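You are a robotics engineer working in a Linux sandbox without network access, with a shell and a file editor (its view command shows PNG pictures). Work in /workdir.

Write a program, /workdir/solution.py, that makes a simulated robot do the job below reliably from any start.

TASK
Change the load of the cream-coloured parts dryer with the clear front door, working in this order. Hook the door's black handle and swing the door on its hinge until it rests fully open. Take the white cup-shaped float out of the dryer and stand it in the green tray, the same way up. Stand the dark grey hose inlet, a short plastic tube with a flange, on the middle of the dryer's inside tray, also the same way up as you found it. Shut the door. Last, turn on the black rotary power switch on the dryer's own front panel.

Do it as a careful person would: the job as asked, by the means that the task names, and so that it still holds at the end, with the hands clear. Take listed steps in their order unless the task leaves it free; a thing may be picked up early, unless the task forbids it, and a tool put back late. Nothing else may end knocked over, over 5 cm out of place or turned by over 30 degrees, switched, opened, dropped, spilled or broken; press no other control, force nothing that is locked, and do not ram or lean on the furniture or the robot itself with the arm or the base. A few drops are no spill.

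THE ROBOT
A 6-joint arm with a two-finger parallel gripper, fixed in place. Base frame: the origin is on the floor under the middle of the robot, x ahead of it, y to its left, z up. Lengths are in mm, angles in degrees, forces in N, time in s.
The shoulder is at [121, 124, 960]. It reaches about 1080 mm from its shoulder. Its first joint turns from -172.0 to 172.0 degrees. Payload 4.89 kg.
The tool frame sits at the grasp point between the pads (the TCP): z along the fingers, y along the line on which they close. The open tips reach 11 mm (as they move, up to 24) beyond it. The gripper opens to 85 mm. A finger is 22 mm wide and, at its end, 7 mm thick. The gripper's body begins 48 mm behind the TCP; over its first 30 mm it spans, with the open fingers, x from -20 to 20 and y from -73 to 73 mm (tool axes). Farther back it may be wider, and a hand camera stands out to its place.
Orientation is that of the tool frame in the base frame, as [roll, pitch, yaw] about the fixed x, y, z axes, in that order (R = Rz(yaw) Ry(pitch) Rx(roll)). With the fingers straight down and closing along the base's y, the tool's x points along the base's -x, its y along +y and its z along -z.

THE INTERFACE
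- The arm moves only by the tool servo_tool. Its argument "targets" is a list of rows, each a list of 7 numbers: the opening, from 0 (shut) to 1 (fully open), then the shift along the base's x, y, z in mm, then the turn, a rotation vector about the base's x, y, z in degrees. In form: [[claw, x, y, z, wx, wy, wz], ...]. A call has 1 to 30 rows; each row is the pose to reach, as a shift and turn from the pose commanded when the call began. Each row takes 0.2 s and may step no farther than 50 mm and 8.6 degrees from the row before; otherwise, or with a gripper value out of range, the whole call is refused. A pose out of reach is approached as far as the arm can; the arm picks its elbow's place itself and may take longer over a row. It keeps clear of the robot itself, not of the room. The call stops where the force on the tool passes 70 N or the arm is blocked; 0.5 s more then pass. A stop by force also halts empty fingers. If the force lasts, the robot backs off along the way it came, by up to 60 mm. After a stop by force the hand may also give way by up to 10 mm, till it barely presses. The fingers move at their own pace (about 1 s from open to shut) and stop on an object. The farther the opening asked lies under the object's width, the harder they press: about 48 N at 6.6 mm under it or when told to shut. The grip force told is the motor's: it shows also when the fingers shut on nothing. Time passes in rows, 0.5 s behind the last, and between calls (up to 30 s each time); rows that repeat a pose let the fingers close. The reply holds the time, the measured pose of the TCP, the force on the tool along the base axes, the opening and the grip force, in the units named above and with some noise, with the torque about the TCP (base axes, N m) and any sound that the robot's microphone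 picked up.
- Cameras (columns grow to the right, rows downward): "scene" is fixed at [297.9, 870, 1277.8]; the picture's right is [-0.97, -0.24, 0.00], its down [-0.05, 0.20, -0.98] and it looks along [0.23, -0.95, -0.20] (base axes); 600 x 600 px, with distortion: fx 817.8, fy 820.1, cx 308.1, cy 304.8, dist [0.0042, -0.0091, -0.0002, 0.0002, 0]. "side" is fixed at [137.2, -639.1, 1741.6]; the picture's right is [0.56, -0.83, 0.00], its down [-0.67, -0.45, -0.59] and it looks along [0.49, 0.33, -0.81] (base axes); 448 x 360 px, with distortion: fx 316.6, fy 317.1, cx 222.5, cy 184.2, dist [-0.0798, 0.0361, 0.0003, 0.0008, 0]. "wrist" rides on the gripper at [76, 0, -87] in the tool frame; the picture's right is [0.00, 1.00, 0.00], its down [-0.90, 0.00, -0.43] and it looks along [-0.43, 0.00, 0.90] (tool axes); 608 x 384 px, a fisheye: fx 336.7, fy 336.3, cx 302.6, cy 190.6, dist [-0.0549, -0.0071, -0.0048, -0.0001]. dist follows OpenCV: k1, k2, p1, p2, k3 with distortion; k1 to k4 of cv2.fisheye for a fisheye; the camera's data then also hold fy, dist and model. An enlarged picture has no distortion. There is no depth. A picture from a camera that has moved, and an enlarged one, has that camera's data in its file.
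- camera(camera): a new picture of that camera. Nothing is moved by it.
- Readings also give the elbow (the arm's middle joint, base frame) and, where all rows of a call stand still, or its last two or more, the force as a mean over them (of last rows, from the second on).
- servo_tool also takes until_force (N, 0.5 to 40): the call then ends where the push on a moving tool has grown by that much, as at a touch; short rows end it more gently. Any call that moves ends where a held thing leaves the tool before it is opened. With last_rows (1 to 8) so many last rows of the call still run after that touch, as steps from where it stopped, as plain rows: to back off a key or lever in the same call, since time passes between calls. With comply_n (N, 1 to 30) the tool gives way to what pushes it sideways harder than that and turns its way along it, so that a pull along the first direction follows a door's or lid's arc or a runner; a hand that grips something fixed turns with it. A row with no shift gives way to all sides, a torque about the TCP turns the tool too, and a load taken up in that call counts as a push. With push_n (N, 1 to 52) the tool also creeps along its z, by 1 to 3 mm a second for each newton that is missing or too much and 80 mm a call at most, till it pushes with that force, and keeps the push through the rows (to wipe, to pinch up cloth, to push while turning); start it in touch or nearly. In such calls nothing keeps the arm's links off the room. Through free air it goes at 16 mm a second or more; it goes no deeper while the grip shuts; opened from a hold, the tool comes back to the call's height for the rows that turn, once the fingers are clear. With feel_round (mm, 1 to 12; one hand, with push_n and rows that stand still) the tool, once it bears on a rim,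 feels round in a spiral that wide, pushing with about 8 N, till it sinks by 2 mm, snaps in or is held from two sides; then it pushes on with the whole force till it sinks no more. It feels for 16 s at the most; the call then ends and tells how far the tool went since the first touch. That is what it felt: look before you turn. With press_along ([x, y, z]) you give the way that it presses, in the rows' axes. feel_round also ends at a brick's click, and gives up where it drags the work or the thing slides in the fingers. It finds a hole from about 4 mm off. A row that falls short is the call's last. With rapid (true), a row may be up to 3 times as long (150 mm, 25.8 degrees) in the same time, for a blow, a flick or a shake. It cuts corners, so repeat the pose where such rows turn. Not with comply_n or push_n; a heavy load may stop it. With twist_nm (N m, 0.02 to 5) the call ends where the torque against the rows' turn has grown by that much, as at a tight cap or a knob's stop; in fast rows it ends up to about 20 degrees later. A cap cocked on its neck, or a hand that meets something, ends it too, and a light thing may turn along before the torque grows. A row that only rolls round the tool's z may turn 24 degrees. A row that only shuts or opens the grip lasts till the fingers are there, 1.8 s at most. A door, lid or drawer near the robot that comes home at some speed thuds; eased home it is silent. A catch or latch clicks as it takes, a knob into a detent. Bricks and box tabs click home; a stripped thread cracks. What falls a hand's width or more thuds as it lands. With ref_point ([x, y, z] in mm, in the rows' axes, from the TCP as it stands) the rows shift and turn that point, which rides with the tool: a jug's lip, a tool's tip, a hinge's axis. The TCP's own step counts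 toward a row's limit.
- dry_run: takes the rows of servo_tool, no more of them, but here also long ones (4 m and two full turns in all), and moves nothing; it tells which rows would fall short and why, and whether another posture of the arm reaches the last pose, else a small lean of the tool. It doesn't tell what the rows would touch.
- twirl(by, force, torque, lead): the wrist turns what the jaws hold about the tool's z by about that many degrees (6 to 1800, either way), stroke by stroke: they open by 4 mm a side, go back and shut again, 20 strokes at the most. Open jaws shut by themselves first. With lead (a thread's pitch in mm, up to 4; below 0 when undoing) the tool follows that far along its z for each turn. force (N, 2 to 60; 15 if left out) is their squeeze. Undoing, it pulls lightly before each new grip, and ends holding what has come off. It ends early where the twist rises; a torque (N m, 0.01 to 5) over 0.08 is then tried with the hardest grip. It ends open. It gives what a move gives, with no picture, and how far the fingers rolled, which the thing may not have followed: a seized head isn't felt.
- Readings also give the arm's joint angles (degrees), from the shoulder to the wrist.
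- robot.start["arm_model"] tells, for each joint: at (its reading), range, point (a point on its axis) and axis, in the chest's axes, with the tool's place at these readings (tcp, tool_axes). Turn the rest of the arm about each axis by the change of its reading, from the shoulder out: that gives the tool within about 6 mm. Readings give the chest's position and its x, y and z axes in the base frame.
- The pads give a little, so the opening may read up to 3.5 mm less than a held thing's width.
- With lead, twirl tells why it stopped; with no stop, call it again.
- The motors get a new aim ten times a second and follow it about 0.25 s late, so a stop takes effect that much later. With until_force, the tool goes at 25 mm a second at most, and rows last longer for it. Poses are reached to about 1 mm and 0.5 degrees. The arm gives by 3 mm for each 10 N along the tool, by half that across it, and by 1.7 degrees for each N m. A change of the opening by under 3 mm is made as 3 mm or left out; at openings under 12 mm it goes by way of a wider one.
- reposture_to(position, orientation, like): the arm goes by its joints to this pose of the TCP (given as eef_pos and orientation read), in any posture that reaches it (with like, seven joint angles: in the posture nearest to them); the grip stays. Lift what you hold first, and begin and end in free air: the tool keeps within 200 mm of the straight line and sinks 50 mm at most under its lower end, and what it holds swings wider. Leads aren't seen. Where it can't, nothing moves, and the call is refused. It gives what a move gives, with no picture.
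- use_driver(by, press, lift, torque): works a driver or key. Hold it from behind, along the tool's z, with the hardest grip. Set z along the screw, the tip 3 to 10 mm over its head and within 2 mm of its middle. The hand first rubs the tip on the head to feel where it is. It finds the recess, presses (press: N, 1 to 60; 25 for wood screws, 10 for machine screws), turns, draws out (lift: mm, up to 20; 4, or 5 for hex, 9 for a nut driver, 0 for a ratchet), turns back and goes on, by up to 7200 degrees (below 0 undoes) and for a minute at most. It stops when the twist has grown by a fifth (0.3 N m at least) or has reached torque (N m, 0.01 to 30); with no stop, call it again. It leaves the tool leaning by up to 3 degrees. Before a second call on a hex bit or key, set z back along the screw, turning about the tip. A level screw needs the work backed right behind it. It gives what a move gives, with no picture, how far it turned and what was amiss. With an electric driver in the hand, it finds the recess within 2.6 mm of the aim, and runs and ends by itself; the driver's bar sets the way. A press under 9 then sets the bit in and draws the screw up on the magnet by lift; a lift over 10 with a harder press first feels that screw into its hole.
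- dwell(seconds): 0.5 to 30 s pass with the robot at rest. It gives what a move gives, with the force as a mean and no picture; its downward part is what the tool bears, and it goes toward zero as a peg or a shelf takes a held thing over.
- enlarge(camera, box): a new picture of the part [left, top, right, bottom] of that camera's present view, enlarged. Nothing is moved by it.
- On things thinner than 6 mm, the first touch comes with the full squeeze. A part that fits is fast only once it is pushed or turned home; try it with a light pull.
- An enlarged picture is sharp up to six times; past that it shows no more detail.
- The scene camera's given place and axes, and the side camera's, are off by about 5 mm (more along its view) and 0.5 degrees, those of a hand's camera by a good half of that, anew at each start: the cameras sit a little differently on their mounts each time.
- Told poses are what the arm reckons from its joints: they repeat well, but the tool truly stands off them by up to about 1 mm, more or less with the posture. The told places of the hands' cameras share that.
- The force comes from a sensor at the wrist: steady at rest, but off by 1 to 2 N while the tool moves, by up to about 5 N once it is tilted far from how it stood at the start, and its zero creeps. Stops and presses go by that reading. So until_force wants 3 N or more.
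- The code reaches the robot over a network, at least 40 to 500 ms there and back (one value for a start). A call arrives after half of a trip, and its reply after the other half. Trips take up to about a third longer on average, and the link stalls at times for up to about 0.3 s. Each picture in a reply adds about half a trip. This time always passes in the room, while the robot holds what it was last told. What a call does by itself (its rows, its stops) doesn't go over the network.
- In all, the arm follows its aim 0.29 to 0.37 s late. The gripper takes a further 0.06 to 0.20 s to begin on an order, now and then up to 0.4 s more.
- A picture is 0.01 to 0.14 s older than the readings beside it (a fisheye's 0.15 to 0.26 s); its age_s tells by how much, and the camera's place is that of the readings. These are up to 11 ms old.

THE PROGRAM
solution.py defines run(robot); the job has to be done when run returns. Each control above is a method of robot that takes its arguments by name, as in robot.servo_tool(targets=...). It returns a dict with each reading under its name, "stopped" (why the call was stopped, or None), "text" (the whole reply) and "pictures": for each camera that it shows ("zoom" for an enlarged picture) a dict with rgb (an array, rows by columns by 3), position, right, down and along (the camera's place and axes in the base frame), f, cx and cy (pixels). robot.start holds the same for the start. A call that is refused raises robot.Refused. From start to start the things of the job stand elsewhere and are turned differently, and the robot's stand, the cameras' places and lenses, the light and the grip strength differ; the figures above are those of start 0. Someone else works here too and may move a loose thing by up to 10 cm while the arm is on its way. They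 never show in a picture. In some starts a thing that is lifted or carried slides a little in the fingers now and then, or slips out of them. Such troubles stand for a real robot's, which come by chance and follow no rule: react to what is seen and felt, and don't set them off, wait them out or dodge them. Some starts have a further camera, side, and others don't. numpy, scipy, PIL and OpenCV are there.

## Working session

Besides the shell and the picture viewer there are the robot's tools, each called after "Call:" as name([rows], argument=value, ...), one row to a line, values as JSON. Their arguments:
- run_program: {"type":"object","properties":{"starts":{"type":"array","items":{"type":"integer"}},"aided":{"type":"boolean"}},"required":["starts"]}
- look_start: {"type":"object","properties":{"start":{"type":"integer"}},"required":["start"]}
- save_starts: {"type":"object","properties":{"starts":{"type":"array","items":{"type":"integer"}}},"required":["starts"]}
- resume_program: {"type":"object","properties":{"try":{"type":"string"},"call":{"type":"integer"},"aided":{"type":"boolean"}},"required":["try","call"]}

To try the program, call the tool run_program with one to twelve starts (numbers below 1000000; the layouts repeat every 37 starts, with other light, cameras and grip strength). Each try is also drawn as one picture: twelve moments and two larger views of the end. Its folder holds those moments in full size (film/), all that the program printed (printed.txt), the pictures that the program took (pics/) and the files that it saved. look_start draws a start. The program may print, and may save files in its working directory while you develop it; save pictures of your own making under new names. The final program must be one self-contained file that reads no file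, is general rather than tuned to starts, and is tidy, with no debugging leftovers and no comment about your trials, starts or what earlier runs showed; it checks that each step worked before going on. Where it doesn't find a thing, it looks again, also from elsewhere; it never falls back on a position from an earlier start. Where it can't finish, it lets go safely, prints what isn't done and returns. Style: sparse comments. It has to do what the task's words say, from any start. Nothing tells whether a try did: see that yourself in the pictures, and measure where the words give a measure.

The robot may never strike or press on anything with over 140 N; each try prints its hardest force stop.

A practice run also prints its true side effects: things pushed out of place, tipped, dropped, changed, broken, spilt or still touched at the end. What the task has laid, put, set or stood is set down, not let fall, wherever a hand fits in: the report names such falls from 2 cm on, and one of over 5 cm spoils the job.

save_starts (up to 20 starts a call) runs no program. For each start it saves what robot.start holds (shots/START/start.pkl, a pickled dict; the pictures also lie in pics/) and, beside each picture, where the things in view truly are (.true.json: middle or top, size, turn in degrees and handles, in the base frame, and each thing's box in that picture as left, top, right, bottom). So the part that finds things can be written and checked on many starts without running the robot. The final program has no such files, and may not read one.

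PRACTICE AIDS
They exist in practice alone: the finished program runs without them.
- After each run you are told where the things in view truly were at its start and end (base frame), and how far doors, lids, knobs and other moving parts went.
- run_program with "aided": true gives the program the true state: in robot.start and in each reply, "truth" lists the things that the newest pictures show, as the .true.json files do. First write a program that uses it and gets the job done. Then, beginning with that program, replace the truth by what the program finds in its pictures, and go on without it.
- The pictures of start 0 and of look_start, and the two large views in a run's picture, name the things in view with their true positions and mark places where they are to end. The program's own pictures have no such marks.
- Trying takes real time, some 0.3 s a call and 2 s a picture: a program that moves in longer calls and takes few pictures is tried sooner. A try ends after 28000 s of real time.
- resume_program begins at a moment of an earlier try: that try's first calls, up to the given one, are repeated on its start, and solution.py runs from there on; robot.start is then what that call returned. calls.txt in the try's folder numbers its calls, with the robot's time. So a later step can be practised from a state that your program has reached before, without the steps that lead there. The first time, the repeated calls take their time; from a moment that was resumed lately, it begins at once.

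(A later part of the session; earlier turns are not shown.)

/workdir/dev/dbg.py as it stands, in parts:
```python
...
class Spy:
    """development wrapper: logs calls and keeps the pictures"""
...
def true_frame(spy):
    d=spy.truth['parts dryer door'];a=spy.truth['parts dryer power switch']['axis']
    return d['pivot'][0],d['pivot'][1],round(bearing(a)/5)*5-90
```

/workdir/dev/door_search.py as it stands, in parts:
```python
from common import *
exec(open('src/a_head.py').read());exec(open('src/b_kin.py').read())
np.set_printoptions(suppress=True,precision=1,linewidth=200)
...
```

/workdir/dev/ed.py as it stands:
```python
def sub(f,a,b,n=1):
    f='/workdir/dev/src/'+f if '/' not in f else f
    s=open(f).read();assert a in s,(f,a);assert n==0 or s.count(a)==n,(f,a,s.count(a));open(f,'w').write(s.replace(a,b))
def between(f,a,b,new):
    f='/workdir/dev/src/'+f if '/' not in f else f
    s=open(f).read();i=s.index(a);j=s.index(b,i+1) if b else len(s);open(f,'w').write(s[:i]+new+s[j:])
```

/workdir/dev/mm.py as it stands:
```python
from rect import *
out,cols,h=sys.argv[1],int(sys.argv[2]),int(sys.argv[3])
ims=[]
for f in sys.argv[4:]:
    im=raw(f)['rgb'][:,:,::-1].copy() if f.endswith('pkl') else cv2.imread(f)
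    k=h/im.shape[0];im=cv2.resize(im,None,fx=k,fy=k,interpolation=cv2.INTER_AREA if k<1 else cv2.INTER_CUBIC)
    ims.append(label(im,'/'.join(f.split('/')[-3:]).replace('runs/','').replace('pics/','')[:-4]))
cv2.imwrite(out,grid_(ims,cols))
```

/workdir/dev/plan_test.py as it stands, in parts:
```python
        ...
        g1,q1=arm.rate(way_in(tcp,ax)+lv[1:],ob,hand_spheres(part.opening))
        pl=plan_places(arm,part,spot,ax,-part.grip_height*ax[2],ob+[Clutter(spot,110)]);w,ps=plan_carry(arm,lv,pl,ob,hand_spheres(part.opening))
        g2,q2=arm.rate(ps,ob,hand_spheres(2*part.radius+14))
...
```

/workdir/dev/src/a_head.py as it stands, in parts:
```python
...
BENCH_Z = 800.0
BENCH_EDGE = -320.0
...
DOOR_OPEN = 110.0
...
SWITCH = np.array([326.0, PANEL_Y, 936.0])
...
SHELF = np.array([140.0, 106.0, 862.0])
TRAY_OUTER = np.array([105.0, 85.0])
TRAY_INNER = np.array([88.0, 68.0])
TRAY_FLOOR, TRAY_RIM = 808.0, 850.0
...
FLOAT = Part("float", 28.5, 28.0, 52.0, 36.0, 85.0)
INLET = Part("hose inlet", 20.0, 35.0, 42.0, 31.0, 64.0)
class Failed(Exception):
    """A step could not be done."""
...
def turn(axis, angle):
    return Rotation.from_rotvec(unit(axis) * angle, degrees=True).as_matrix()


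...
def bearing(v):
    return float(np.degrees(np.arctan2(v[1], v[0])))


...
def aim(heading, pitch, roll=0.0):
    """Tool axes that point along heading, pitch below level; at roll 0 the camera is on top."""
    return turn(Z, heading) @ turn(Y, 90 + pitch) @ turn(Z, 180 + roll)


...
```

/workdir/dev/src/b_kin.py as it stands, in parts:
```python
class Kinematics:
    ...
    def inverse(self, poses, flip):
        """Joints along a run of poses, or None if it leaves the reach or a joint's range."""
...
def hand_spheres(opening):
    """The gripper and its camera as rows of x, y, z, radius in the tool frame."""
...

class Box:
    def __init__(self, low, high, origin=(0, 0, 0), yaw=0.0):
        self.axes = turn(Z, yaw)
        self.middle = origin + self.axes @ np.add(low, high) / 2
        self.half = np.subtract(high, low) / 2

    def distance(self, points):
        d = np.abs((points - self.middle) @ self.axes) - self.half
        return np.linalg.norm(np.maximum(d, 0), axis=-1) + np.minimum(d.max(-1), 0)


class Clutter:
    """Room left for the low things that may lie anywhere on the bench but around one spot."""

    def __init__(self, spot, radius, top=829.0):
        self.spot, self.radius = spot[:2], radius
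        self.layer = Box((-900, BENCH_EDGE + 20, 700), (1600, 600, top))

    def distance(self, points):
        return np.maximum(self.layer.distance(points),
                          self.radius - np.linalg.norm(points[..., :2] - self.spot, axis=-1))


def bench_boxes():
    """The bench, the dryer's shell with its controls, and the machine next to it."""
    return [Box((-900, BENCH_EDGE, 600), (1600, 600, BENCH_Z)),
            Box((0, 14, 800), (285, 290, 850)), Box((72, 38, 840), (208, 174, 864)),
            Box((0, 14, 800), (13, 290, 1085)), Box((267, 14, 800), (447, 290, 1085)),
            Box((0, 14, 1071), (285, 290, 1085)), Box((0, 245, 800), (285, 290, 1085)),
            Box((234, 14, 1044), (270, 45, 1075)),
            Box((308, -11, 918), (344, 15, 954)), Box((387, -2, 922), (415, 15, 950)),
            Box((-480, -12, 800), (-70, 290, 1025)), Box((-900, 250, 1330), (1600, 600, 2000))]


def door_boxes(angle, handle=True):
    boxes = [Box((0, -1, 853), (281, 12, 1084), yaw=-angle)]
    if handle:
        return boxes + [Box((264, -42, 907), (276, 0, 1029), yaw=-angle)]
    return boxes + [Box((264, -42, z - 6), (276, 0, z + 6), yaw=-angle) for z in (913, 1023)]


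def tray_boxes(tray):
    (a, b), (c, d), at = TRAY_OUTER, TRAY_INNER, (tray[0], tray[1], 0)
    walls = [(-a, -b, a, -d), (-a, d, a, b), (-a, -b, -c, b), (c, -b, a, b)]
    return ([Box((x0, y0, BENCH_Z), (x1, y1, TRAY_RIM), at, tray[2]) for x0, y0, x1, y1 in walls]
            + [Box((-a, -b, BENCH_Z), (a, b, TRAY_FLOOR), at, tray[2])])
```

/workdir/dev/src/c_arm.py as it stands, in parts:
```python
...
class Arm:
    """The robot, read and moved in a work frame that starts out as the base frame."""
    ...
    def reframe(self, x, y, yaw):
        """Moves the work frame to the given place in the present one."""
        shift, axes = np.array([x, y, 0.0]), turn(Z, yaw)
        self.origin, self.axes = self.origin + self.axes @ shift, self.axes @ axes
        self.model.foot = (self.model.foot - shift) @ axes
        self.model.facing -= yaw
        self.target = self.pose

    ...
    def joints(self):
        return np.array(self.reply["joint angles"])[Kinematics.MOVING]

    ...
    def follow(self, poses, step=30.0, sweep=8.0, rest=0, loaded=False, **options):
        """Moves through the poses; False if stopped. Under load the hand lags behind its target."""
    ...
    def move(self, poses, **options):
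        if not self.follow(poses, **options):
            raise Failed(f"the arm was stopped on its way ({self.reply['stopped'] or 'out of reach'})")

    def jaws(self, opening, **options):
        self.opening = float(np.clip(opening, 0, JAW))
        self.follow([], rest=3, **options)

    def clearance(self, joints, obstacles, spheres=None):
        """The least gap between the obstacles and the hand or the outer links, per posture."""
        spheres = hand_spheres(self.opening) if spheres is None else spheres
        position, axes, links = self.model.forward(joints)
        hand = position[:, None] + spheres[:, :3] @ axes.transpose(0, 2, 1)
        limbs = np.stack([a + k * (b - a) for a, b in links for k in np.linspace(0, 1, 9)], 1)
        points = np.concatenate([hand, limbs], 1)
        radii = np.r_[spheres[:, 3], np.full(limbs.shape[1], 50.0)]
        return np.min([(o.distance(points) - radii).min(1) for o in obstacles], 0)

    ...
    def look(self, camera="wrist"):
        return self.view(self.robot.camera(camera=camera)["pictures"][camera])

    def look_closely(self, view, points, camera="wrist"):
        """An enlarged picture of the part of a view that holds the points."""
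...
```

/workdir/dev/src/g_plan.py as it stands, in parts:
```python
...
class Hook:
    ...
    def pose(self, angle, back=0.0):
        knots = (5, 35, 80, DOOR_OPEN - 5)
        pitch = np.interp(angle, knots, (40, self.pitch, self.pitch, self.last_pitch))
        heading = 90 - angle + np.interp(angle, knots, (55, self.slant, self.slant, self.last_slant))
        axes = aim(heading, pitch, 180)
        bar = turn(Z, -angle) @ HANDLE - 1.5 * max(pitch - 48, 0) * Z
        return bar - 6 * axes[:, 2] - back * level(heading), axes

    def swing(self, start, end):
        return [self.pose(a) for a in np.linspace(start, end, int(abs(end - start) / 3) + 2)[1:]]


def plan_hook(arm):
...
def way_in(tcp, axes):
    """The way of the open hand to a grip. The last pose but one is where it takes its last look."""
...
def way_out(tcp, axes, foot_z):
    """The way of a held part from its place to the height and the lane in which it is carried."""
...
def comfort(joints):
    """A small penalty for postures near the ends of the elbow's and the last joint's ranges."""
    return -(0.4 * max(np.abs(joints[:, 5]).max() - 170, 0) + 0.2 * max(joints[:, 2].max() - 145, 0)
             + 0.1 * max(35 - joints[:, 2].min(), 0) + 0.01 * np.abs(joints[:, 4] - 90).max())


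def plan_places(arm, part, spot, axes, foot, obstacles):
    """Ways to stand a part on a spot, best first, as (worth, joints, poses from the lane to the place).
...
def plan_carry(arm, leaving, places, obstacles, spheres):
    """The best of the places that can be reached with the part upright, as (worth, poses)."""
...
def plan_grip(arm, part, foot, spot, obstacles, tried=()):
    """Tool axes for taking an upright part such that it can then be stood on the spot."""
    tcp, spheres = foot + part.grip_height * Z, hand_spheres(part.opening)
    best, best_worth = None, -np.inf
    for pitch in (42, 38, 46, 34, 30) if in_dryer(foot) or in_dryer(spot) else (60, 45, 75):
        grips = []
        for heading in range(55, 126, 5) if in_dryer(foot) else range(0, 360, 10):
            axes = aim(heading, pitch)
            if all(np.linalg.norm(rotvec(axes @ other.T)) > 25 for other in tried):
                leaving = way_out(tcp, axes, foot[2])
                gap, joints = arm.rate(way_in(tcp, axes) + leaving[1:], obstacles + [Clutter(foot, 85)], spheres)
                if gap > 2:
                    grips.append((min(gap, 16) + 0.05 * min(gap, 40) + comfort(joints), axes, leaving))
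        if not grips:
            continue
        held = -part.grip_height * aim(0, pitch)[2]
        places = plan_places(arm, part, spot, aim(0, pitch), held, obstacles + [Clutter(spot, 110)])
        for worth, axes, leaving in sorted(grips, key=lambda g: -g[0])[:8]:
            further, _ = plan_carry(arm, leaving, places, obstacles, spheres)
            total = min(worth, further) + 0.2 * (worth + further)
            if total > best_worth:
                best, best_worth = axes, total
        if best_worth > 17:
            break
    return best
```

```bash
cd /workdir/dev; python3 - <<'E'
from ed import *
between('b_kin.py','class Box:','def door_boxes','''class Box:
    """An obstacle. Gaps count by its weight: double where only its well-known height matters."""

    def __init__(self, low, high, origin=(0, 0, 0), yaw=0.0, weight=1.0):
        self.axes = turn(Z, yaw)
        self.middle = origin + self.axes @ np.add(low, high) / 2
        self.half = np.subtract(high, low) / 2
        self.weight = weight

    def distance(self, points):
        d = np.abs((points - self.middle) @ self.axes) - self.half
        return np.linalg.norm(np.maximum(d, 0), axis=-1) + np.minimum(d.max(-1), 0)


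class Holed:
    """A box with an upright round hole in it."""

    def __init__(self, box, spot, radius):
        self.box, self.spot, self.radius, self.weight = box, spot[:2], radius, box.weight

    def distance(self, points):
        return np.maximum(self.box.distance(points), self.radius - np.linalg.norm(points[..., :2] - self.spot, axis=-1))


def clutter(spot, radius):
    """Room for the things around a spot: low ones anywhere on the bench, tall ones at its back."""
    return [Holed(Box((-900, BENCH_EDGE + 20, 700), (1600, 600, 829), weight=2), spot, radius),
            Holed(Box((460, -50, 700), (1600, 600, 1000)), spot, 170)]


def bench_boxes():
    """The bench, the dryer's shell with its controls, the machine next to it and the rack above."""
    return [Box((-900, BENCH_EDGE, 600), (1600, 600, BENCH_Z), weight=2),
            Box((0, 14, 800), (285, 290, DRYER_FLOOR)), Box((72, 38, 840), (208, 174, 864), weight=2),
            Box((0, 14, 800), (13, 290, 1085)), Box((267, 14, 800), (447, 290, 1085)),
            Box((0, 14, 1071), (285, 290, 1085)), Box((0, 245, 800), (285, 290, 1085)),
            Box((234, 14, 1044), (270, 45, 1075)),
            Box((308, -11, 918), (344, 15, 954)), Box((387, -2, 922), (415, 15, 950)),
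            Box((-480, -12, 800), (-70, 290, 1025)), Box((-900, 250, 1330), (1600, 600, 2000))]


''')
sub('a_head.py','TRAY_OUTER =','DRYER_FLOOR = 850.0\nTRAY_OUTER =')
sub('c_arm.py','[(o.distance(points) - radii).min(1) for','[o.weight * (o.distance(points) - radii).min(1) for')
sub('g_plan.py','[Clutter(foot, 85)]','clutter(foot, 70)')
sub('g_plan.py','[Clutter(spot, 110)]','clutter(spot, 90)')
sub('g_plan.py','''0.01 * np.abs(joints[:, 4] - 90).max())''','''0.01 * np.abs(joints[:, 4] - 90).max()
             + 0.02 * max(120 - joints[:, 3].min(), 0))''')
sub('g_plan.py','if best_worth > 17:','if best_worth > 19:')
sub('./plan_test.py','[Clutter(spot,110)]','clutter(spot,90)')
E
python3 plan_test.py | cut -d'|' -f3 | cat -n | sed 's/^ *//' | paste - - 
cat > src/h_job.py <<'E'
# ---------------------------------------------------------------- the job

class Lost(Exception):
    """The part is not in the fingers."""


class Job:
    def __init__(self, robot):
        self.arm = Arm(robot)
        self.door = 0.0
        self.hook = None
        self.tray = None

    def obstacles(self):
        return bench_boxes() + door_boxes(self.door) + (tray_boxes(self.tray) if self.tray is not None else [])

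    def travel(self, pose, **options):
        self.arm.travel(pose, self.obstacles() + clutter(pose[0], 70), **options)

    def hook_handle(self):
        arm = self.arm
        arm.opening = 28
        self.travel(self.hook.pose(self.door, 60))
        self.see_door()
        if not arm.follow([self.hook.pose(self.door)], step=5, until_force=8):
            raise Failed("the fingers met something at the handle")
        arm.jaws(15)

    def unhook(self):
        self.arm.jaws(28)
        self.arm.move([self.hook.pose(self.door, 60)], step=8)
        self.see_door()

    def open_door(self):
        arm = self.arm
        self.hook = plan_hook(arm)
        self.hook_handle()
        arm.move(self.hook.swing(0, 6), step=2.5)
        arm.move(self.hook.swing(6, DOOR_OPEN - 4))
        arm.follow(self.hook.swing(DOOR_OPEN - 4, DOOR_OPEN + 3), step=2.5, until_force=6)
        self.door = DOOR_OPEN
        arm.move([self.hook.pose(self.door)], step=2)
        self.unhook()

    def shut_door(self):
        arm = self.arm
        self.hook_handle()
        arm.move(self.hook.swing(self.door, 6))
        for a in (4, 3, 2, 1, 0, -1):
            arm.follow([self.hook.pose(a)], step=2, rest=2, loaded=True)
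        self.door = 0.0
        arm.move([self.hook.pose(self.door)], step=2, loaded=True)
        self.unhook()

    def take(self, part, foot, spot):
        arm = self.arm
        for _ in range(5):
            axes = plan_grip(arm, part, foot, spot, self.obstacles())
            way = way_in(foot + part.grip_height * Z, axes)
            arm.opening = part.opening
            self.travel(way[0])
            if len(way) > 2:
                arm.move(way[1:-1], step=15)
            seen = self.see_part(part, foot)
            moved, foot = np.linalg.norm(seen - foot), seen
            if moved < 6:
                break
            print("MOVED", moved)
        tcp = foot + part.grip_height * Z
        arm.move(way_in(tcp, axes)[-2:], step=5, until_force=6)
        self.see_part(part, foot)
        arm.jaws(2 * part.radius - 6)
        return tcp, axes, foot

    def carry(self, poses, **options):
        if not self.arm.follow(poses, **options) or self.arm.reply["grasp_force"] < 5:
            raise Lost()

    def transfer(self, part, foot, spot):
        arm = self.arm
        tcp, axes, foot = self.take(part, foot, spot)
        held = (foot - tcp) @ axes
        self.carry(way_out(tcp, axes, foot[2])[1:], step=12)
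        self.see_part(part, arm.pose[0] + axes @ held)
        for _ in range(4):
            places = plan_places(arm, part, spot, axes, held, self.obstacles() + clutter(spot, 90))
            _, way = plan_carry(arm, [arm.pose], places, self.obstacles(), hand_spheres(2 * part.radius))
            self.carry(way[:1], step=22, sweep=5)
            if len(way) > 2:
                self.see_part(part, arm.pose[0] + arm.pose[1] @ held)
                self.carry(way[1:-1], step=15)
            self.see_part(part, arm.pose[0] + arm.pose[1] @ held)
            if part is INLET:
                break
            self.see_tray()
            if np.linalg.norm(self.tray[:2] - spot[:2]) < 4:
                break
            print("TRAY MOVED")
            spot = np.r_[self.tray[:2], TRAY_FLOOR]
        tcp, axes = way[-1]
        self.carry([(tcp + 12 * Z, axes)], step=10)
        arm.follow([(tcp - 5 * Z, axes)], step=1.5, until_force=4)
        arm.jaws(2 * part.radius + 14)
        arm.move(way_in(tcp, axes)[-2:-1], step=10)
        self.see_part(part, spot)
        if part is INLET:
            arm.move(way_in(tcp, axes)[:1], step=20)

    def unload(self):
        self.survey()
        self.transfer(FLOAT, self.find_part(FLOAT), np.r_[self.tray[:2], TRAY_FLOOR])

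    def load(self):
        self.transfer(INLET, self.find_part(INLET), SHELF)

    def switch_on(self):
        arm = self.arm
        tcp = SWITCH - 36 * Y
        arm.opening = 24
        self.travel((tcp - 70 * Y, aim(90, 0)), flip=-1)
        arm.look()
        arm.move([(tcp, aim(90, 0))], step=5, until_force=6)
        arm.jaws(0)
        for a in (20, 45, 70, 85, 90, 94):
            arm.follow([(tcp, aim(90, 0, a))], sweep=5, rest=2, loaded=True)
        arm.follow([(tcp, aim(90, 0, 90))], sweep=5, rest=2, loaded=True)
        arm.jaws(24)
        arm.move([(tcp - 70 * Y, aim(90, 0, 90))], step=10)
        arm.look()
        arm.move([(tcp - 120 * Y, aim(90, 0, 0))])
        arm.look()


E
cat > e3.py <<'E'
class Aided(Job):
    def L(s,p): return (np.array(p)-s.arm.origin)@s.arm.axes
    @property
    def T(s): return s.arm.robot.truth
    def see_door(s):
        s.arm.look();print('door',s.T['parts dryer door']['now'])
    def true_foot(s,part):
        t=s.T['unwelded float' if part is FLOAT else 'hose inlet'];f=s.L(t['centre']);f[2]=t['foot_top_z'][0]
        print('TRUE',part.name,f,'tilt',t['tilt'],'rel',f-s.arm.pose[0]);return f
    def see_part(s,part,foot):
        s.arm.look();return s.true_foot(part)
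    def see_tray(s):
        t=s.T['washing bench good tray_top'];s.tray=np.r_[s.L(t['top'])[:2],t['yaw']-bearing(s.arm.axes[:,0])]
    def look_from(s,tcp,pitch,headings,roll=0):
        for h in headings:
            q=s.arm.model.inverse([(tcp,aim(h,pitch,roll))],1)
            if q is not None and abs(q[0,5])<171: break
        s.travel((tcp,aim(h,pitch,roll)));return s.arm.look()
    def survey(s):
        s.arm.opening=85
        s.look_from(np.array([520,-260,1100.]),65,(90,80,100,70,110));s.see_tray()
    def find_part(s,part):
        if part is FLOAT: s.look_from(np.array([140,-40,925.]),30,(90,85,95,80,100,75,105,70,110))
        else: s.survey()
        return s.true_foot(part)
def run(robot):
    robot=Spy(robot);j=Aided(robot);arm=robot.arm=j.arm
    arm.reframe(*true_frame(robot))
    corners=[[x,15,z] for x in (290,445) for z in (900,1085)]
    j.look_from(np.array([330,-330,1150.]),65,(90,),180)
    for tcp,h,p,r in (([400,-120,1010.],105,45,180),([300,-150,1030.],95,30,90)):
        v=j.look_from(np.array(tcp),p,(h,),r);arm.look_closely(v,corners)
    try:
        j.open_door();j.unload();j.load();j.shut_door();j.switch_on()
    except Lost:
        print('LOST',arm.reply['text']);arm.look();arm.look('scene');j.true_foot(FLOAT);j.true_foot(INLET)
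E
cat src/*.py dbg.py e3.py > ../solution.py
```

```text
1	 p42 h120 g20 j6 118 -> h110 g15 off0 el113 0.2s	2	 p42 h70 g16 j6 154 -> h110 g15 off0 el121 0.2s
3	 p42 h80 g25 j6 169 -> h110 g15 off0 el121 0.2s	4	 p42 h0 g20 j6 -99 -> h85 g18 off0 el119 0.2s
5	 p42 h70 g19 j6 160 -> h110 g15 off0 el121 0.2s	6	 p42 h130 g23 j6 90 -> h110 g15 off0 el126 0.8s
7	 p42 h70 g18 j6 166 -> h110 g15 off0 el113 0.2s	8	 p42 h40 g25 j6 163 -> h95 g18 off0 el134 0.2s
9	 p42 h20 g25 j6 -152 -> h90 g18 off0 el108 0.2s	10	 p42 h70 g18 j6 146 -> h100 g18 off0 el133 0.2s
11	 p42 h-10 g18 j6 -96 -> h80 g18 off0 el120 0.2s	12	 p42 h160 g20 j6 42 -> h110 g15 off0 el129 0.2s
13	 p42 h20 g25 j6 -166 -> h85 g18 off0 el103 0.2s	14	 p42 h110 g17 j6 123 -> h110 g15 off0 el123 0.2s
15	 p42 h100 g19 j6 124 -> h110 g15 off0 el121 0.2s	16	 p42 h120 g25 j6 89 -> h110 g15 off0 el123 0.2s
17	 p42 h120 g20 j6 120 -> h110 g15 off0 el115 0.2s	18	 p42 h130 g18 j6 76 -> h110 g15 off0 el118 1.0s
19	 p42 h110 g21 j6 130 -> h110 g15 off0 el121 0.2s	20	 p42 h120 g25 j6 102 -> h110 g15 off0 el113 0.2s
21	 p42 h130 g24 j6 110 -> h110 g15 off0 el113 0.2s	22	 p42 h110 g25 j6 97 -> h110 g15 off0 el116 0.2s
23	 p42 h20 g25 j6 -137 -> h85 g18 off0 el110 0.2s	24	 p42 h120 g23 j6 96 -> h110 g15 off0 el118 0.8s
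25	 p42 h40 g25 j6 -169 -> h90 g18 off0 el101 0.2s	26	 p42 h70 g17 j6 143 -> h110 g15 off0 el121 0.3s
27	 p42 h30 g25 j6 -170 -> h90 g18 off0 el110 0.3s	28	 p42 h60 g25 j6 164 -> h110 g15 off0 el115 0.2s
29	 p42 h120 g18 j6 76 -> h115 g8 off0 el127 0.9s	30	 p34 h30 g18 j6 -149 -> h85 g20 off0 el111 0.9s
31	 p42 h160 g25 j6 46 -> h110 g15 off0 el129 0.2s	32	 p42 h40 g25 j6 163 -> h80 g18 off0 el130 0.2s
33	 p42 h50 g19 j6 150 -> h90 g18 off0 el136 0.2s	34	 p42 h20 g25 j6 -164 -> h80 g18 off0 el105 0.2s
35	 p42 h140 g16 j6 74 -> h110 g15 off0 el131 0.2s	36	 p42 h90 g25 j6 107 -> h110 g15 off0 el131 0.3s
37	 p42 h100 g18 j6 147 -> h110 g15 off0 el129 0.3s	
```

Call:
run_program(starts=[32], aided=true)

```text
start 32: the program ran to its end; ended at 70 s after 36 calls; force stops 0; side effects: open float tipped; picture: runs/005_start32/film.png
truly, at the start (base frame, mm): parts dryer door middle [720.0, -55.0, 968.0], turned to 0.0 degrees (shut 0.0, open 110.0); unwelded float middle [844.0, -59.0, 888.0], turned -109.0 degrees; washing bench good tray top [482.0, -578.0, 808.0], turned 77.0 degrees; hose inlet middle [438.0, -775.0, 821.0], turned 177.0 degrees; parts dryer tray top [820.0, -50.0, 862.0], turned -90.0 degrees; parts dryer power switch middle [716.0, -236.0, 936.0], turned to 0.0 degrees (shut 0.0, open 90.0); ultrasonic bath start button middle [721.0, 208.0, 864.0], slid to -0.0 (shut 0.0, open 4.0); ultrasonic bath power switch middle [716.0, 284.0, 864.0], turned to -0.0 degrees (shut 0.0, open 90.0); oily fan shell middle [490.0, 344.0, 809.0], turned -88.0 degrees; oily fan shell middle [490.0, 449.0, 809.0], turned -88.0 degrees; washing bench left drawer middle [607.0, 270.0, 672.0], slid to 0.0 (shut 0.0, open 360.0)
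truly, at the end (base frame, mm): parts dryer door middle [576.0, 134.0, 968.0], turned to 110.0 degrees (shut 0.0, open 110.0); unwelded float middle [515.0, -109.0, 826.0], turned -42.0 degrees; washing bench good tray top [482.0, -578.0, 808.0], turned 77.0 degrees; hose inlet middle [438.0, -775.0, 821.0], turned 177.0 degrees; parts dryer tray top [820.0, -50.0, 862.0], turned -90.0 degrees; parts dryer power switch middle [716.0, -236.0, 936.0], turned to 0.0 degrees (shut 0.0, open 90.0); wet washed fan shell middle [490.0, -253.0, 809.0], turned -88.0 degrees; parts dryer start button middle [720.0, -312.0, 936.0], slid to -0.0 (shut 0.0, open 4.0); wet washed fan shell middle [490.0, -358.0, 809.0], turned -88.0 degrees; ultrasonic bath start button middle [721.0, 208.0, 864.0], slid to -0.0 (shut 0.0, open 4.0); parts dryer fan middle [985.0, -50.0, 970.0], turned to 0.0 degrees (shut 0.0, open 360.0); ultrasonic bath power switch middle [716.0, 284.0, 864.0], turned to -0.0 degrees (shut 0.0, open 90.0)
truly, parts that move: parts dryer door turns from 0 (shut) to 110 (open) degrees: 0 at the start, 0 to 110 on the way, 110 at the end; parts dryer power switch turns from 0 (shut) to 90 (open) degrees: 0 at the start, 0 to 0 on the way, 0 at the end; ultrasonic bath start button slides from 0 (shut) to 4 (open) mm: -0 at the start, -0 to -0 on the way, -0 at the end; ultrasonic bath power switch turns from 0 (shut) to 90 (open) degrees: -0 at the start, -0 to -0 on the way, -0 at the end; washing bench left drawer slides from 0 (shut) to 360 (open) mm: 0 at the start, 0 to 0 on the way, 0 at the end; parts dryer start button slides from 0 (shut) to 4 (open) mm: -0 at the start, -0 to -0 on the way, -0 at the end; parts dryer fan turns from 0 (shut) to 360 (open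) degrees: 0 at the start, 0 to 0 on the way, 0 at the end
  
#20 camera {'camera': 'wrist'}
door 110.0
#21 servo 30  t 45.3 [ 421.4 -198.4 1097.7] F [-0.3  0.1  0.2] M [0.01, -0.03, -0.01] w 84.9 0.1 q [-56, 2, 98, 108, 75, 108]  
#22 servo 5  t 47.1 [ 520.6 -259.7 1099.7] F [-0.4  0.1 -0.3] M [0.03, -0.04, -0.02] w 84.9 0.0 q [-71, 3, 99, 111, 66, 111]  
#23 camera {'camera': 'wrist'}
#24 servo 18  t 51.6 [139.3 -39.9 925. ] F [-0.8  1.2  0.4] M [-0.11, -0.06, -0.05] w 84.9 0.0 q [-26, 29, 132, 219, 68, 166]  
#25 camera {'camera': 'wrist'}
TRUE float [149. 130. 862.] tilt 0 rel [  9.7 169.9 -63. ]
#26 servo 2  t 54.2 [149.1 -40.3 904. ] F [-0.3  1.  -0.1] M [-0.05, -0.02, 0.0] w 84.9 0.0 q [-26, 27, 131, 206, 70, 163]  
#27 servo 7  t 56.4 [148.9  60.5 903.5] F [ 0.1  0.9 -0.2] M [-0.02, 0.0, 0.05] w 84.9 0.0 q [-21, 34, 114, 198, 74, 166]  
#28 camera {'camera': 'wrist'}
TRUE float [149. 130. 862.] tilt 0 rel [  0.1  69.5 -41.5]
#29 servo 16 {'until_force': 6} t 60.4 [149.3 129.8 897.7] F [ 0.2  0.6 -0.2] M [0.0, 0.01, 0.05] w 84.9 0.1 q [-19, 41, 102, 193, 75, 168]  
#30 camera {'camera': 'wrist'}
TRUE float [149. 130. 862.] tilt 0 rel [ -0.3   0.2 -35.7]
#31 servo 3  t 63.3 [149.3 129.6 898. ] F [-0.1  0.4  0.1] M [-0.0, -0.02, 0.03] w 56.7 23.9 q [-19, 41, 102, 193, 75, 168]  
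#32 servo 20  t 68.0 [148.4 -80.3 911.5] F [-0.1  1.6 -0.3] M [-0.1, 0.0, 0.01] w 56.7 24.2 q [-29, 22, 137, 208, 68, 161]  
#33 camera {'camera': 'wrist'}
TRUE float [149. -79. 875.] tilt 1 rel [  0.6   1.3 -36.5]
#34 servo 25  t 69.7 [214.2 -98.7 911.2] F [-0.4  1.   0. ] M [-0.06, -0.02, -0.01] w 50.8 0.1 q [-39, 21, 138, 205, 61, 154] stopped in row 4: the held thing left the tool; the commanded pose is now the measured one {'stopped in row 4': 'the held thing left the tool; the commanded pose is now the measured one'}
LOST clock: 69.7
eef_pos: [615.3, -124.2, 911.2]
orientation: [179.9, -52.0, -0.9]
ft_force: [1.0, 0.4, 0.0]
moment: [-0.02, 0.06, -0.01]
gripper_width: 50.8
grasp_force: 0.1
joint angles: [-38.8, 21.2, 0.0, 138.5, 205.0, 61.1, 154.4]
elbow: [183.9, -90.9, 1355.9]
joints allow a turn about the tool's z of: [20.0, -330.0]
chest position: [0.0, 0.2, 959.9]
chest axes: [[1.0, 0.0001, 0.0], [-0.0001, 1.0, -0.0001], [0.0, 0.0001, 1.0]]
stopped in row 4: the held thing left the tool; the commanded pose is now the measured one
#35 camera {'camera': 'wrist'}
#36 camera {'camera': 'scene'}
TRUE float [ 199. -199.  800.] tilt 180 rel [ -15.2 -100.3 -111.2]
TRUE hose inlet [ 865. -276.  800.] tilt 0 rel [ 650.8 -177.3 -111.2]
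```

```bash
cd /workdir/dev; R=../runs/005_start32; python3 mm.py v.jpg 3 400 $R/p023* $R/p028* $R/p033* $R/p035* $R/p036* $R/p002*; sed -i 's/^def run(robot):/def run(robot):\n    try: run_(robot)\n    finally: print(" "*2500)\ndef run_(robot):/' e3.py; cat src/*.py dbg.py e3.py > ../solution.py
```

```text
(no output)
```

View /workdir/dev/v.jpg

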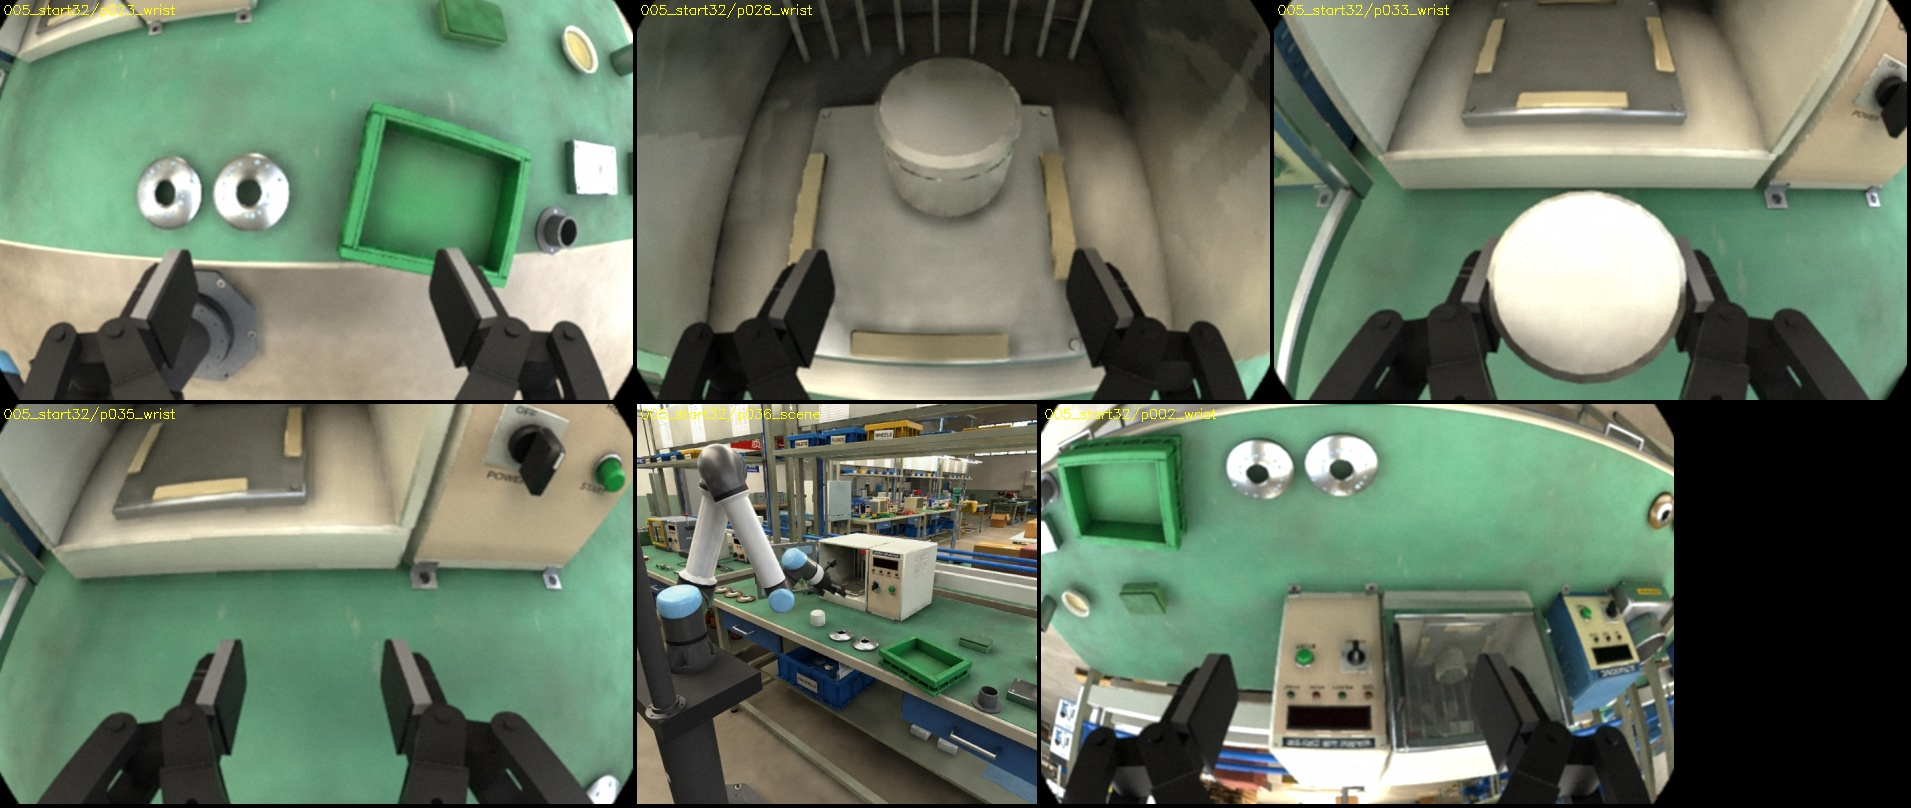

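Call:
run_program(starts=[1,2,3,26], aided=true)

```text
start 1: the program crashed; ended at 141 s after 59 calls; force stops 0; side effects: none; picture: runs/006_start1/film.png
truly, at the start (base frame, mm): parts dryer door middle [753.0, -335.0, 968.0], turned to 0.0 degrees (shut 0.0, open 110.0); unwelded float middle [799.0, -415.0, 888.0], turned -144.0 degrees; washing bench good tray top [291.0, -563.0, 808.0], turned 159.0 degrees; hose inlet middle [170.0, -709.0, 821.0], turned 69.0 degrees; parts dryer tray top [827.0, -403.0, 862.0], turned -135.0 degrees; parts dryer power switch middle [622.0, -461.0, 936.0], turned to 0.0 degrees (shut 0.0, open 90.0); oily fan shell middle [873.0, 109.0, 809.0], turned -133.0 degrees
truly, at the end (base frame, mm): parts dryer door middle [785.0, -101.0, 968.0], turned to 110.0 degrees (shut 0.0, open 110.0); unwelded float middle [290.0, -563.0, 834.0], turned 161.0 degrees; washing bench good tray top [291.0, -563.0, 808.0], turned 159.0 degrees; hose inlet middle [805.0, -396.0, 883.0], turned 107.0 degrees; parts dryer tray top [827.0, -403.0, 862.0], turned -135.0 degrees; parts dryer power switch middle [622.0, -461.0, 936.0], turned to 0.0 degrees (shut 0.0, open 90.0); parts dryer start button middle [572.0, -517.0, 936.0], slid to -0.0 (shut 0.0, open 4.0); parts dryer fan middle [944.0, -520.0, 970.0], turned to 0.0 degrees (shut 0.0, open 360.0); ultrasonic bath start button middle [940.0, -150.0, 864.0], slid to -0.0 (shut 0.0, open 4.0); wet washed fan shell middle [460.0, -303.0, 809.0], turned -133.0 degrees; ultrasonic bath power switch middle [990.0, -93.0, 864.0], turned to -0.0 degrees (shut 0.0, open 90.0); wet washed fan shell middle [386.0, -378.0, 809.0], turned -133.0 degrees
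truly, parts that move: parts dryer door turns from 0 (shut) to 110 (open) degrees: 0 at the start, 0 to 110 on the way, 110 at the end; parts dryer power switch turns from 0 (shut) to 90 (open) degrees: 0 at the start, 0 to 0 on the way, 0 at the end; parts dryer start button slides from 0 (shut) to 4 (open) mm: -0 at the start, -0 to -0 on the way, -0 at the end; parts dryer fan turns from 0 (shut) to 360 (open) degrees: 0 at the start, 0 to 0 on the way, 0 at the end; ultrasonic bath start button slides from 0 (shut) to 4 (open) mm: -0 at the start, -0 to -0 on the way, -0 at the end; ultrasonic bath power switch turns from 0 (shut) to 90 (open) degrees: -0 at the start, -0 to -0 on the way, -0 at the end; washing bench left drawer slides from 0 (shut) to 360 (open) mm: 0 at the start, 0 to 0 on the way, 0 at the end; washing bench right drawer slides from 0 (shut) to 360 (open) mm: 0 at the start, 0 to 0 on the way, 0 at the end
                                                                                                                                                                                                                                                                                                                                                                                                                                                                                                                                                                                                                                                                                                                                                                                                                                                                                                                                                                                                                                                                                                                                                                                                                                                                                                                                                                                                                                                                                                             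
Traceback (most recent call last):
  File "solution.py", line 749, in run
    try: run_(robot)
         ~~~~^^^^^^^
  File "solution.py", line 759, in run_
    j.open_door();j.unload();j.load();j.shut_door();j.switch_on()
                             ~~~~~~^^
  File "solution.py", line 676, in load
    self.transfer(INLET, self.find_part(INLET), SHELF)
    ~~~~~~~~~~~~~^^^^^^^^^^^^^^^^^^^^^^^^^^^^^^^^^^^^^
  File "solution.py", line 666, in transfer
    arm.move(way_in(tcp, axes)[-2:-1], step=10)
    ~~~~~~~~^^^^^^^^^^^^^^^^^^^^^^^^^^^^^^^^^^^
  File "solution.py", line 297, in move
    raise Failed(f"the arm was stopped on its way ({self.reply['stopped'] or 'out of reach'})")
<run_path>.Failed: the arm was stopped on its way (stopped in row 8: the held thing left the tool; the commanded pose is now the measured one)

start 2: the program crashed; ended at 139 s after 61 calls; force stops 0; side effects: inlet tipped; inlet was dropped, not set down; hose inlet was let fall 4 cm into its place; picture: runs/006_start2/film.png
truly, at the start (base frame, mm): parts dryer door middle [753.0, -335.0, 968.0], turned to 0.0 degrees (shut 0.0, open 110.0); unwelded float middle [832.0, -380.0, 888.0], turned 133.0 degrees; washing bench good tray top [540.0, -314.0, 808.0], turned 109.0 degrees; hose inlet middle [417.0, -468.0, 821.0], turned -52.0 degrees; parts dryer tray top [827.0, -403.0, 862.0], turned -135.0 degrees; parts dryer power switch middle [622.0, -461.0, 936.0], turned to 0.0 degrees (shut 0.0, open 90.0); dirty mould backing plate middle [297.0, -523.0, 813.0], turned -135.0 degrees; clean mould backing plate middle [156.0, -665.0, 813.0], turned -135.0 degrees
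truly, at the end (base frame, mm): parts dryer door middle [785.0, -101.0, 968.0], turned to 110.0 degrees (shut 0.0, open 110.0); unwelded float middle [539.0, -314.0, 834.0], turned 172.0 degrees; washing bench good tray top [540.0, -314.0, 808.0], turned 109.0 degrees; hose inlet middle [683.0, -321.0, 830.0], turned 120.0 degrees; parts dryer tray top [827.0, -403.0, 862.0], turned -135.0 degrees; parts dryer power switch middle [622.0, -461.0, 936.0], turned to 0.0 degrees (shut 0.0, open 90.0); washing bench good tray middle [540.0, -314.0, 825.0], turned 109.0 degrees; parts dryer start button middle [572.0, -517.0, 936.0], slid to -0.0 (shut 0.0, open 4.0); wet washed fan shell middle [628.0, -136.0, 809.0], turned -133.0 degrees; wet washed fan shell middle [702.0, -62.0, 809.0], turned -133.0 degrees; ultrasonic bath start button middle [940.0, -150.0, 864.0], slid to -0.0 (shut 0.0, open 4.0); parts dryer fan middle [944.0, -520.0, 970.0], turned to 0.0 degrees (shut 0.0, open 360.0); ultrasonic bath power switch middle [990.0, -93.0, 864.0], turned to -0.0 degrees (shut 0.0, open 90.0); washing bench left drawer middle [903.0, -26.0, 672.0], slid to 0.0 (shut 0.0, open 360.0); dirty mould backing plate middle [297.0, -523.0, 813.0], turned -135.0 degrees
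truly, parts that move: parts dryer door turns from 0 (shut) to 110 (open) degrees: 0 at the start, 0 to 110 on the way, 110 at the end; parts dryer power switch turns from 0 (shut) to 90 (open) degrees: 0 at the start, 0 to 0 on the way, 0 at the end; parts dryer start button slides from 0 (shut) to 4 (open) mm: -0 at the start, -0 to -0 on the way, -0 at the end; parts dryer fan turns from 0 (shut) to 360 (open) degrees: 0 at the start, 0 to 0 on the way, 0 at the end; ultrasonic bath start button slides from 0 (shut) to 4 (open) mm: -0 at the start, -0 to -0 on the way, -0 at the end; ultrasonic bath power switch turns from 0 (shut) to 90 (open) degrees: -0 at the start, -0 to -0 on the way, -0 at the end; washing bench left drawer slides from 0 (shut) to 360 (open) mm: 0 at the start, 0 to 0 on the way, 0 at the end; washing bench right drawer slides from 0 (shut) to 360 (open) mm: 0 at the start, 0 to 0 on the way, 0 at the end
                                                                                                                                                                                                                                                                                                                                                                                                                                                                                                                                                                                                                                                                                                                                                                                                                                                                                                                                                                                                                                                                                                                                                                                                                                                                                                                                                                                                                                                                                                             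      
Traceback (most recent call last):
  File "solution.py", line 749, in run
    try: run_(robot)
         ~~~~^^^^^^^
  File "solution.py", line 759, in run_
    j.open_door();j.unload();j.load();j.shut_door();j.switch_on()
                             ~~~~~~^^
  File "solution.py", line 676, in load
    self.transfer(INLET, self.find_part(INLET), SHELF)
    ~~~~~~~~~~~~~^^^^^^^^^^^^^^^^^^^^^^^^^^^^^^^^^^^^^
  File "solution.py", line 669, in transfer
    arm.move(way_in(tcp, axes)[:1], step=20)
    ~~~~~~~~^^^^^^^^^^^^^^^^^^^^^^^^^^^^^^^^
  File "solution.py", line 297, in move
    raise Failed(f"the arm was stopped on its way ({self.reply['stopped'] or 'out of reach'})")
<run_path>.Failed: the arm was stopped on its way (stopped in row 5: the held thing left the tool; the commanded pose is now the measured one)

start 3: the program ran to its end; ended at 141 s after 57 calls; force stops 0; side effects: inlet tipped; picture: runs/006_start3/film.png
truly, at the start (base frame, mm): parts dryer door middle [718.0, -300.0, 968.0], turned to 0.0 degrees (shut 0.0, open 110.0); unwelded float middle [774.0, -375.0, 888.0], turned -118.0 degrees; washing bench good tray top [450.0, -252.0, 808.0], turned 24.0 degrees; hose inlet middle [376.0, -460.0, 821.0], turned -106.0 degrees; parts dryer tray top [792.0, -368.0, 862.0], turned -135.0 degrees; parts dryer power switch middle [587.0, -425.0, 936.0], turned to 0.0 degrees (shut 0.0, open 90.0); parts dryer start button middle [537.0, -482.0, 936.0], slid to -0.0 (shut 0.0, open 4.0); washing bench good tray middle [450.0, -252.0, 825.0], turned 24.0 degrees; dirty mould backing plate middle [247.0, -502.0, 813.0], turned -135.0 degrees
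truly, at the end (base frame, mm): parts dryer door middle [750.0, -65.0, 968.0], turned to 110.0 degrees (shut 0.0, open 110.0); unwelded float middle [449.0, -251.0, 834.0], turned -147.0 degrees; washing bench good tray top [449.0, -252.0, 808.0], turned 24.0 degrees; hose inlet middle [566.0, -183.0, 828.0], turned -146.0 degrees; parts dryer tray top [792.0, -368.0, 862.0], turned -135.0 degrees; parts dryer power switch middle [587.0, -425.0, 936.0], turned to 0.0 degrees (shut 0.0, open 90.0); parts dryer fan middle [909.0, -484.0, 970.0], turned to 0.0 degrees (shut 0.0, open 360.0); ultrasonic bath start button middle [905.0, -114.0, 864.0], slid to -0.0 (shut 0.0, open 4.0); parts dryer start button middle [537.0, -482.0, 936.0], slid to -0.0 (shut 0.0, open 4.0); wet washed fan shell middle [579.0, -112.0, 809.0], turned -133.0 degrees; ultrasonic bath power switch middle [955.0, -58.0, 864.0], turned to -0.0 degrees (shut 0.0, open 90.0); wet washed fan shell middle [653.0, -40.0, 809.0], turned -133.0 degrees; washing bench good tray middle [449.0, -252.0, 825.0], turned 24.0 degrees; washing bench left drawer middle [868.0, 9.0, 672.0], slid to 0.0 (shut 0.0, open 360.0)
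truly, parts that move: parts dryer door turns from 0 (shut) to 110 (open) degrees: 0 at the start, 0 to 110 on the way, 110 at the end; parts dryer power switch turns from 0 (shut) to 90 (open) degrees: 0 at the start, 0 to 0 on the way, 0 at the end; parts dryer start button slides from 0 (shut) to 4 (open) mm: -0 at the start, -0 to -0 on the way, -0 at the end; parts dryer fan turns from 0 (shut) to 360 (open) degrees: 0 at the start, 0 to 0 on the way, 0 at the end; ultrasonic bath start button slides from 0 (shut) to 4 (open) mm: -0 at the start, -0 to -0 on the way, -0 at the end; ultrasonic bath power switch turns from 0 (shut) to 90 (open) degrees: -0 at the start, -0 to -0 on the way, -0 at the end; washing bench left drawer slides from 0 (shut) to 360 (open) mm: 0 at the start, 0 to 0 on the way, 0 at the end; washing bench right drawer slides from 0 (shut) to 360 (open) mm: 0 at the start, 0 to 0 on the way, 0 at the end

start 26: the program ran to its end; ended at 237 s after 98 calls; force stops 0; side effects: none; picture: runs/006_start26/film.png
truly, at the start (base frame, mm): parts dryer door middle [789.0, -300.0, 968.0], turned to 0.0 degrees (shut 0.0, open 110.0); unwelded float middle [869.0, -340.0, 888.0], turned -83.0 degrees; washing bench good tray top [484.0, -397.0, 808.0], turned 151.0 degrees; hose inlet middle [145.0, -551.0, 821.0], turned 72.0 degrees; parts dryer power switch middle [658.0, -425.0, 936.0], turned to 0.0 degrees (shut 0.0, open 90.0); wet washed fan shell middle [649.0, -164.0, 809.0], turned -133.0 degrees; wet washed fan shell middle [575.0, -238.0, 809.0], turned -133.0 degrees
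truly, at the end (base frame, mm): parts dryer door middle [789.0, -300.0, 968.0], turned to -0.0 degrees (shut 0.0, open 110.0); unwelded float middle [484.0, -397.0, 834.0], turned -153.0 degrees; washing bench good tray top [484.0, -397.0, 808.0], turned 151.0 degrees; hose inlet middle [849.0, -352.0, 883.0], turned 112.0 degrees; parts dryer tray top [863.0, -368.0, 862.0], turned -135.0 degrees; parts dryer power switch middle [658.0, -425.0, 936.0], turned to 90.0 degrees (shut 0.0, open 90.0); washing bench good tray middle [484.0, -397.0, 825.0], turned 151.0 degrees; wet washed fan shell middle [575.0, -238.0, 809.0], turned -133.0 degrees; parts dryer start button middle [608.0, -482.0, 936.0], slid to -0.0 (shut 0.0, open 4.0); wet washed fan shell middle [649.0, -164.0, 809.0], turned -133.0 degrees
truly, parts that move: parts dryer door turns from 0 (shut) to 110 (open) degrees: 0 at the start, 0 to 110 on the way, -0 at the end; parts dryer power switch turns from 0 (shut) to 90 (open) degrees: 0 at the start, 0 to 90 on the way, 90 at the end; parts dryer start button slides from 0 (shut) to 4 (open) mm: -0 at the start, -0 to -0 on the way, -0 at the end; parts dryer fan turns from 0 (shut) to 360 (open) degrees: 0 at the start, 0 to 0 on the way, 0 at the end; ultrasonic bath start button slides from 0 (shut) to 4 (open) mm: -0 at the start, -0 to -0 on the way, -0 at the end; ultrasonic bath power switch turns from 0 (shut) to 90 (open) degrees: -0 at the start, -0 to -0 on the way, -0 at the end; washing bench left drawer slides from 0 (shut) to 360 (open) mm: 0 at the start, 0 to 0 on the way, 0 at the end; washing bench right drawer slides from 0 (shut) to 360 (open) mm: 0 at the start, 0 to 0 on the way, 0 at the end
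```

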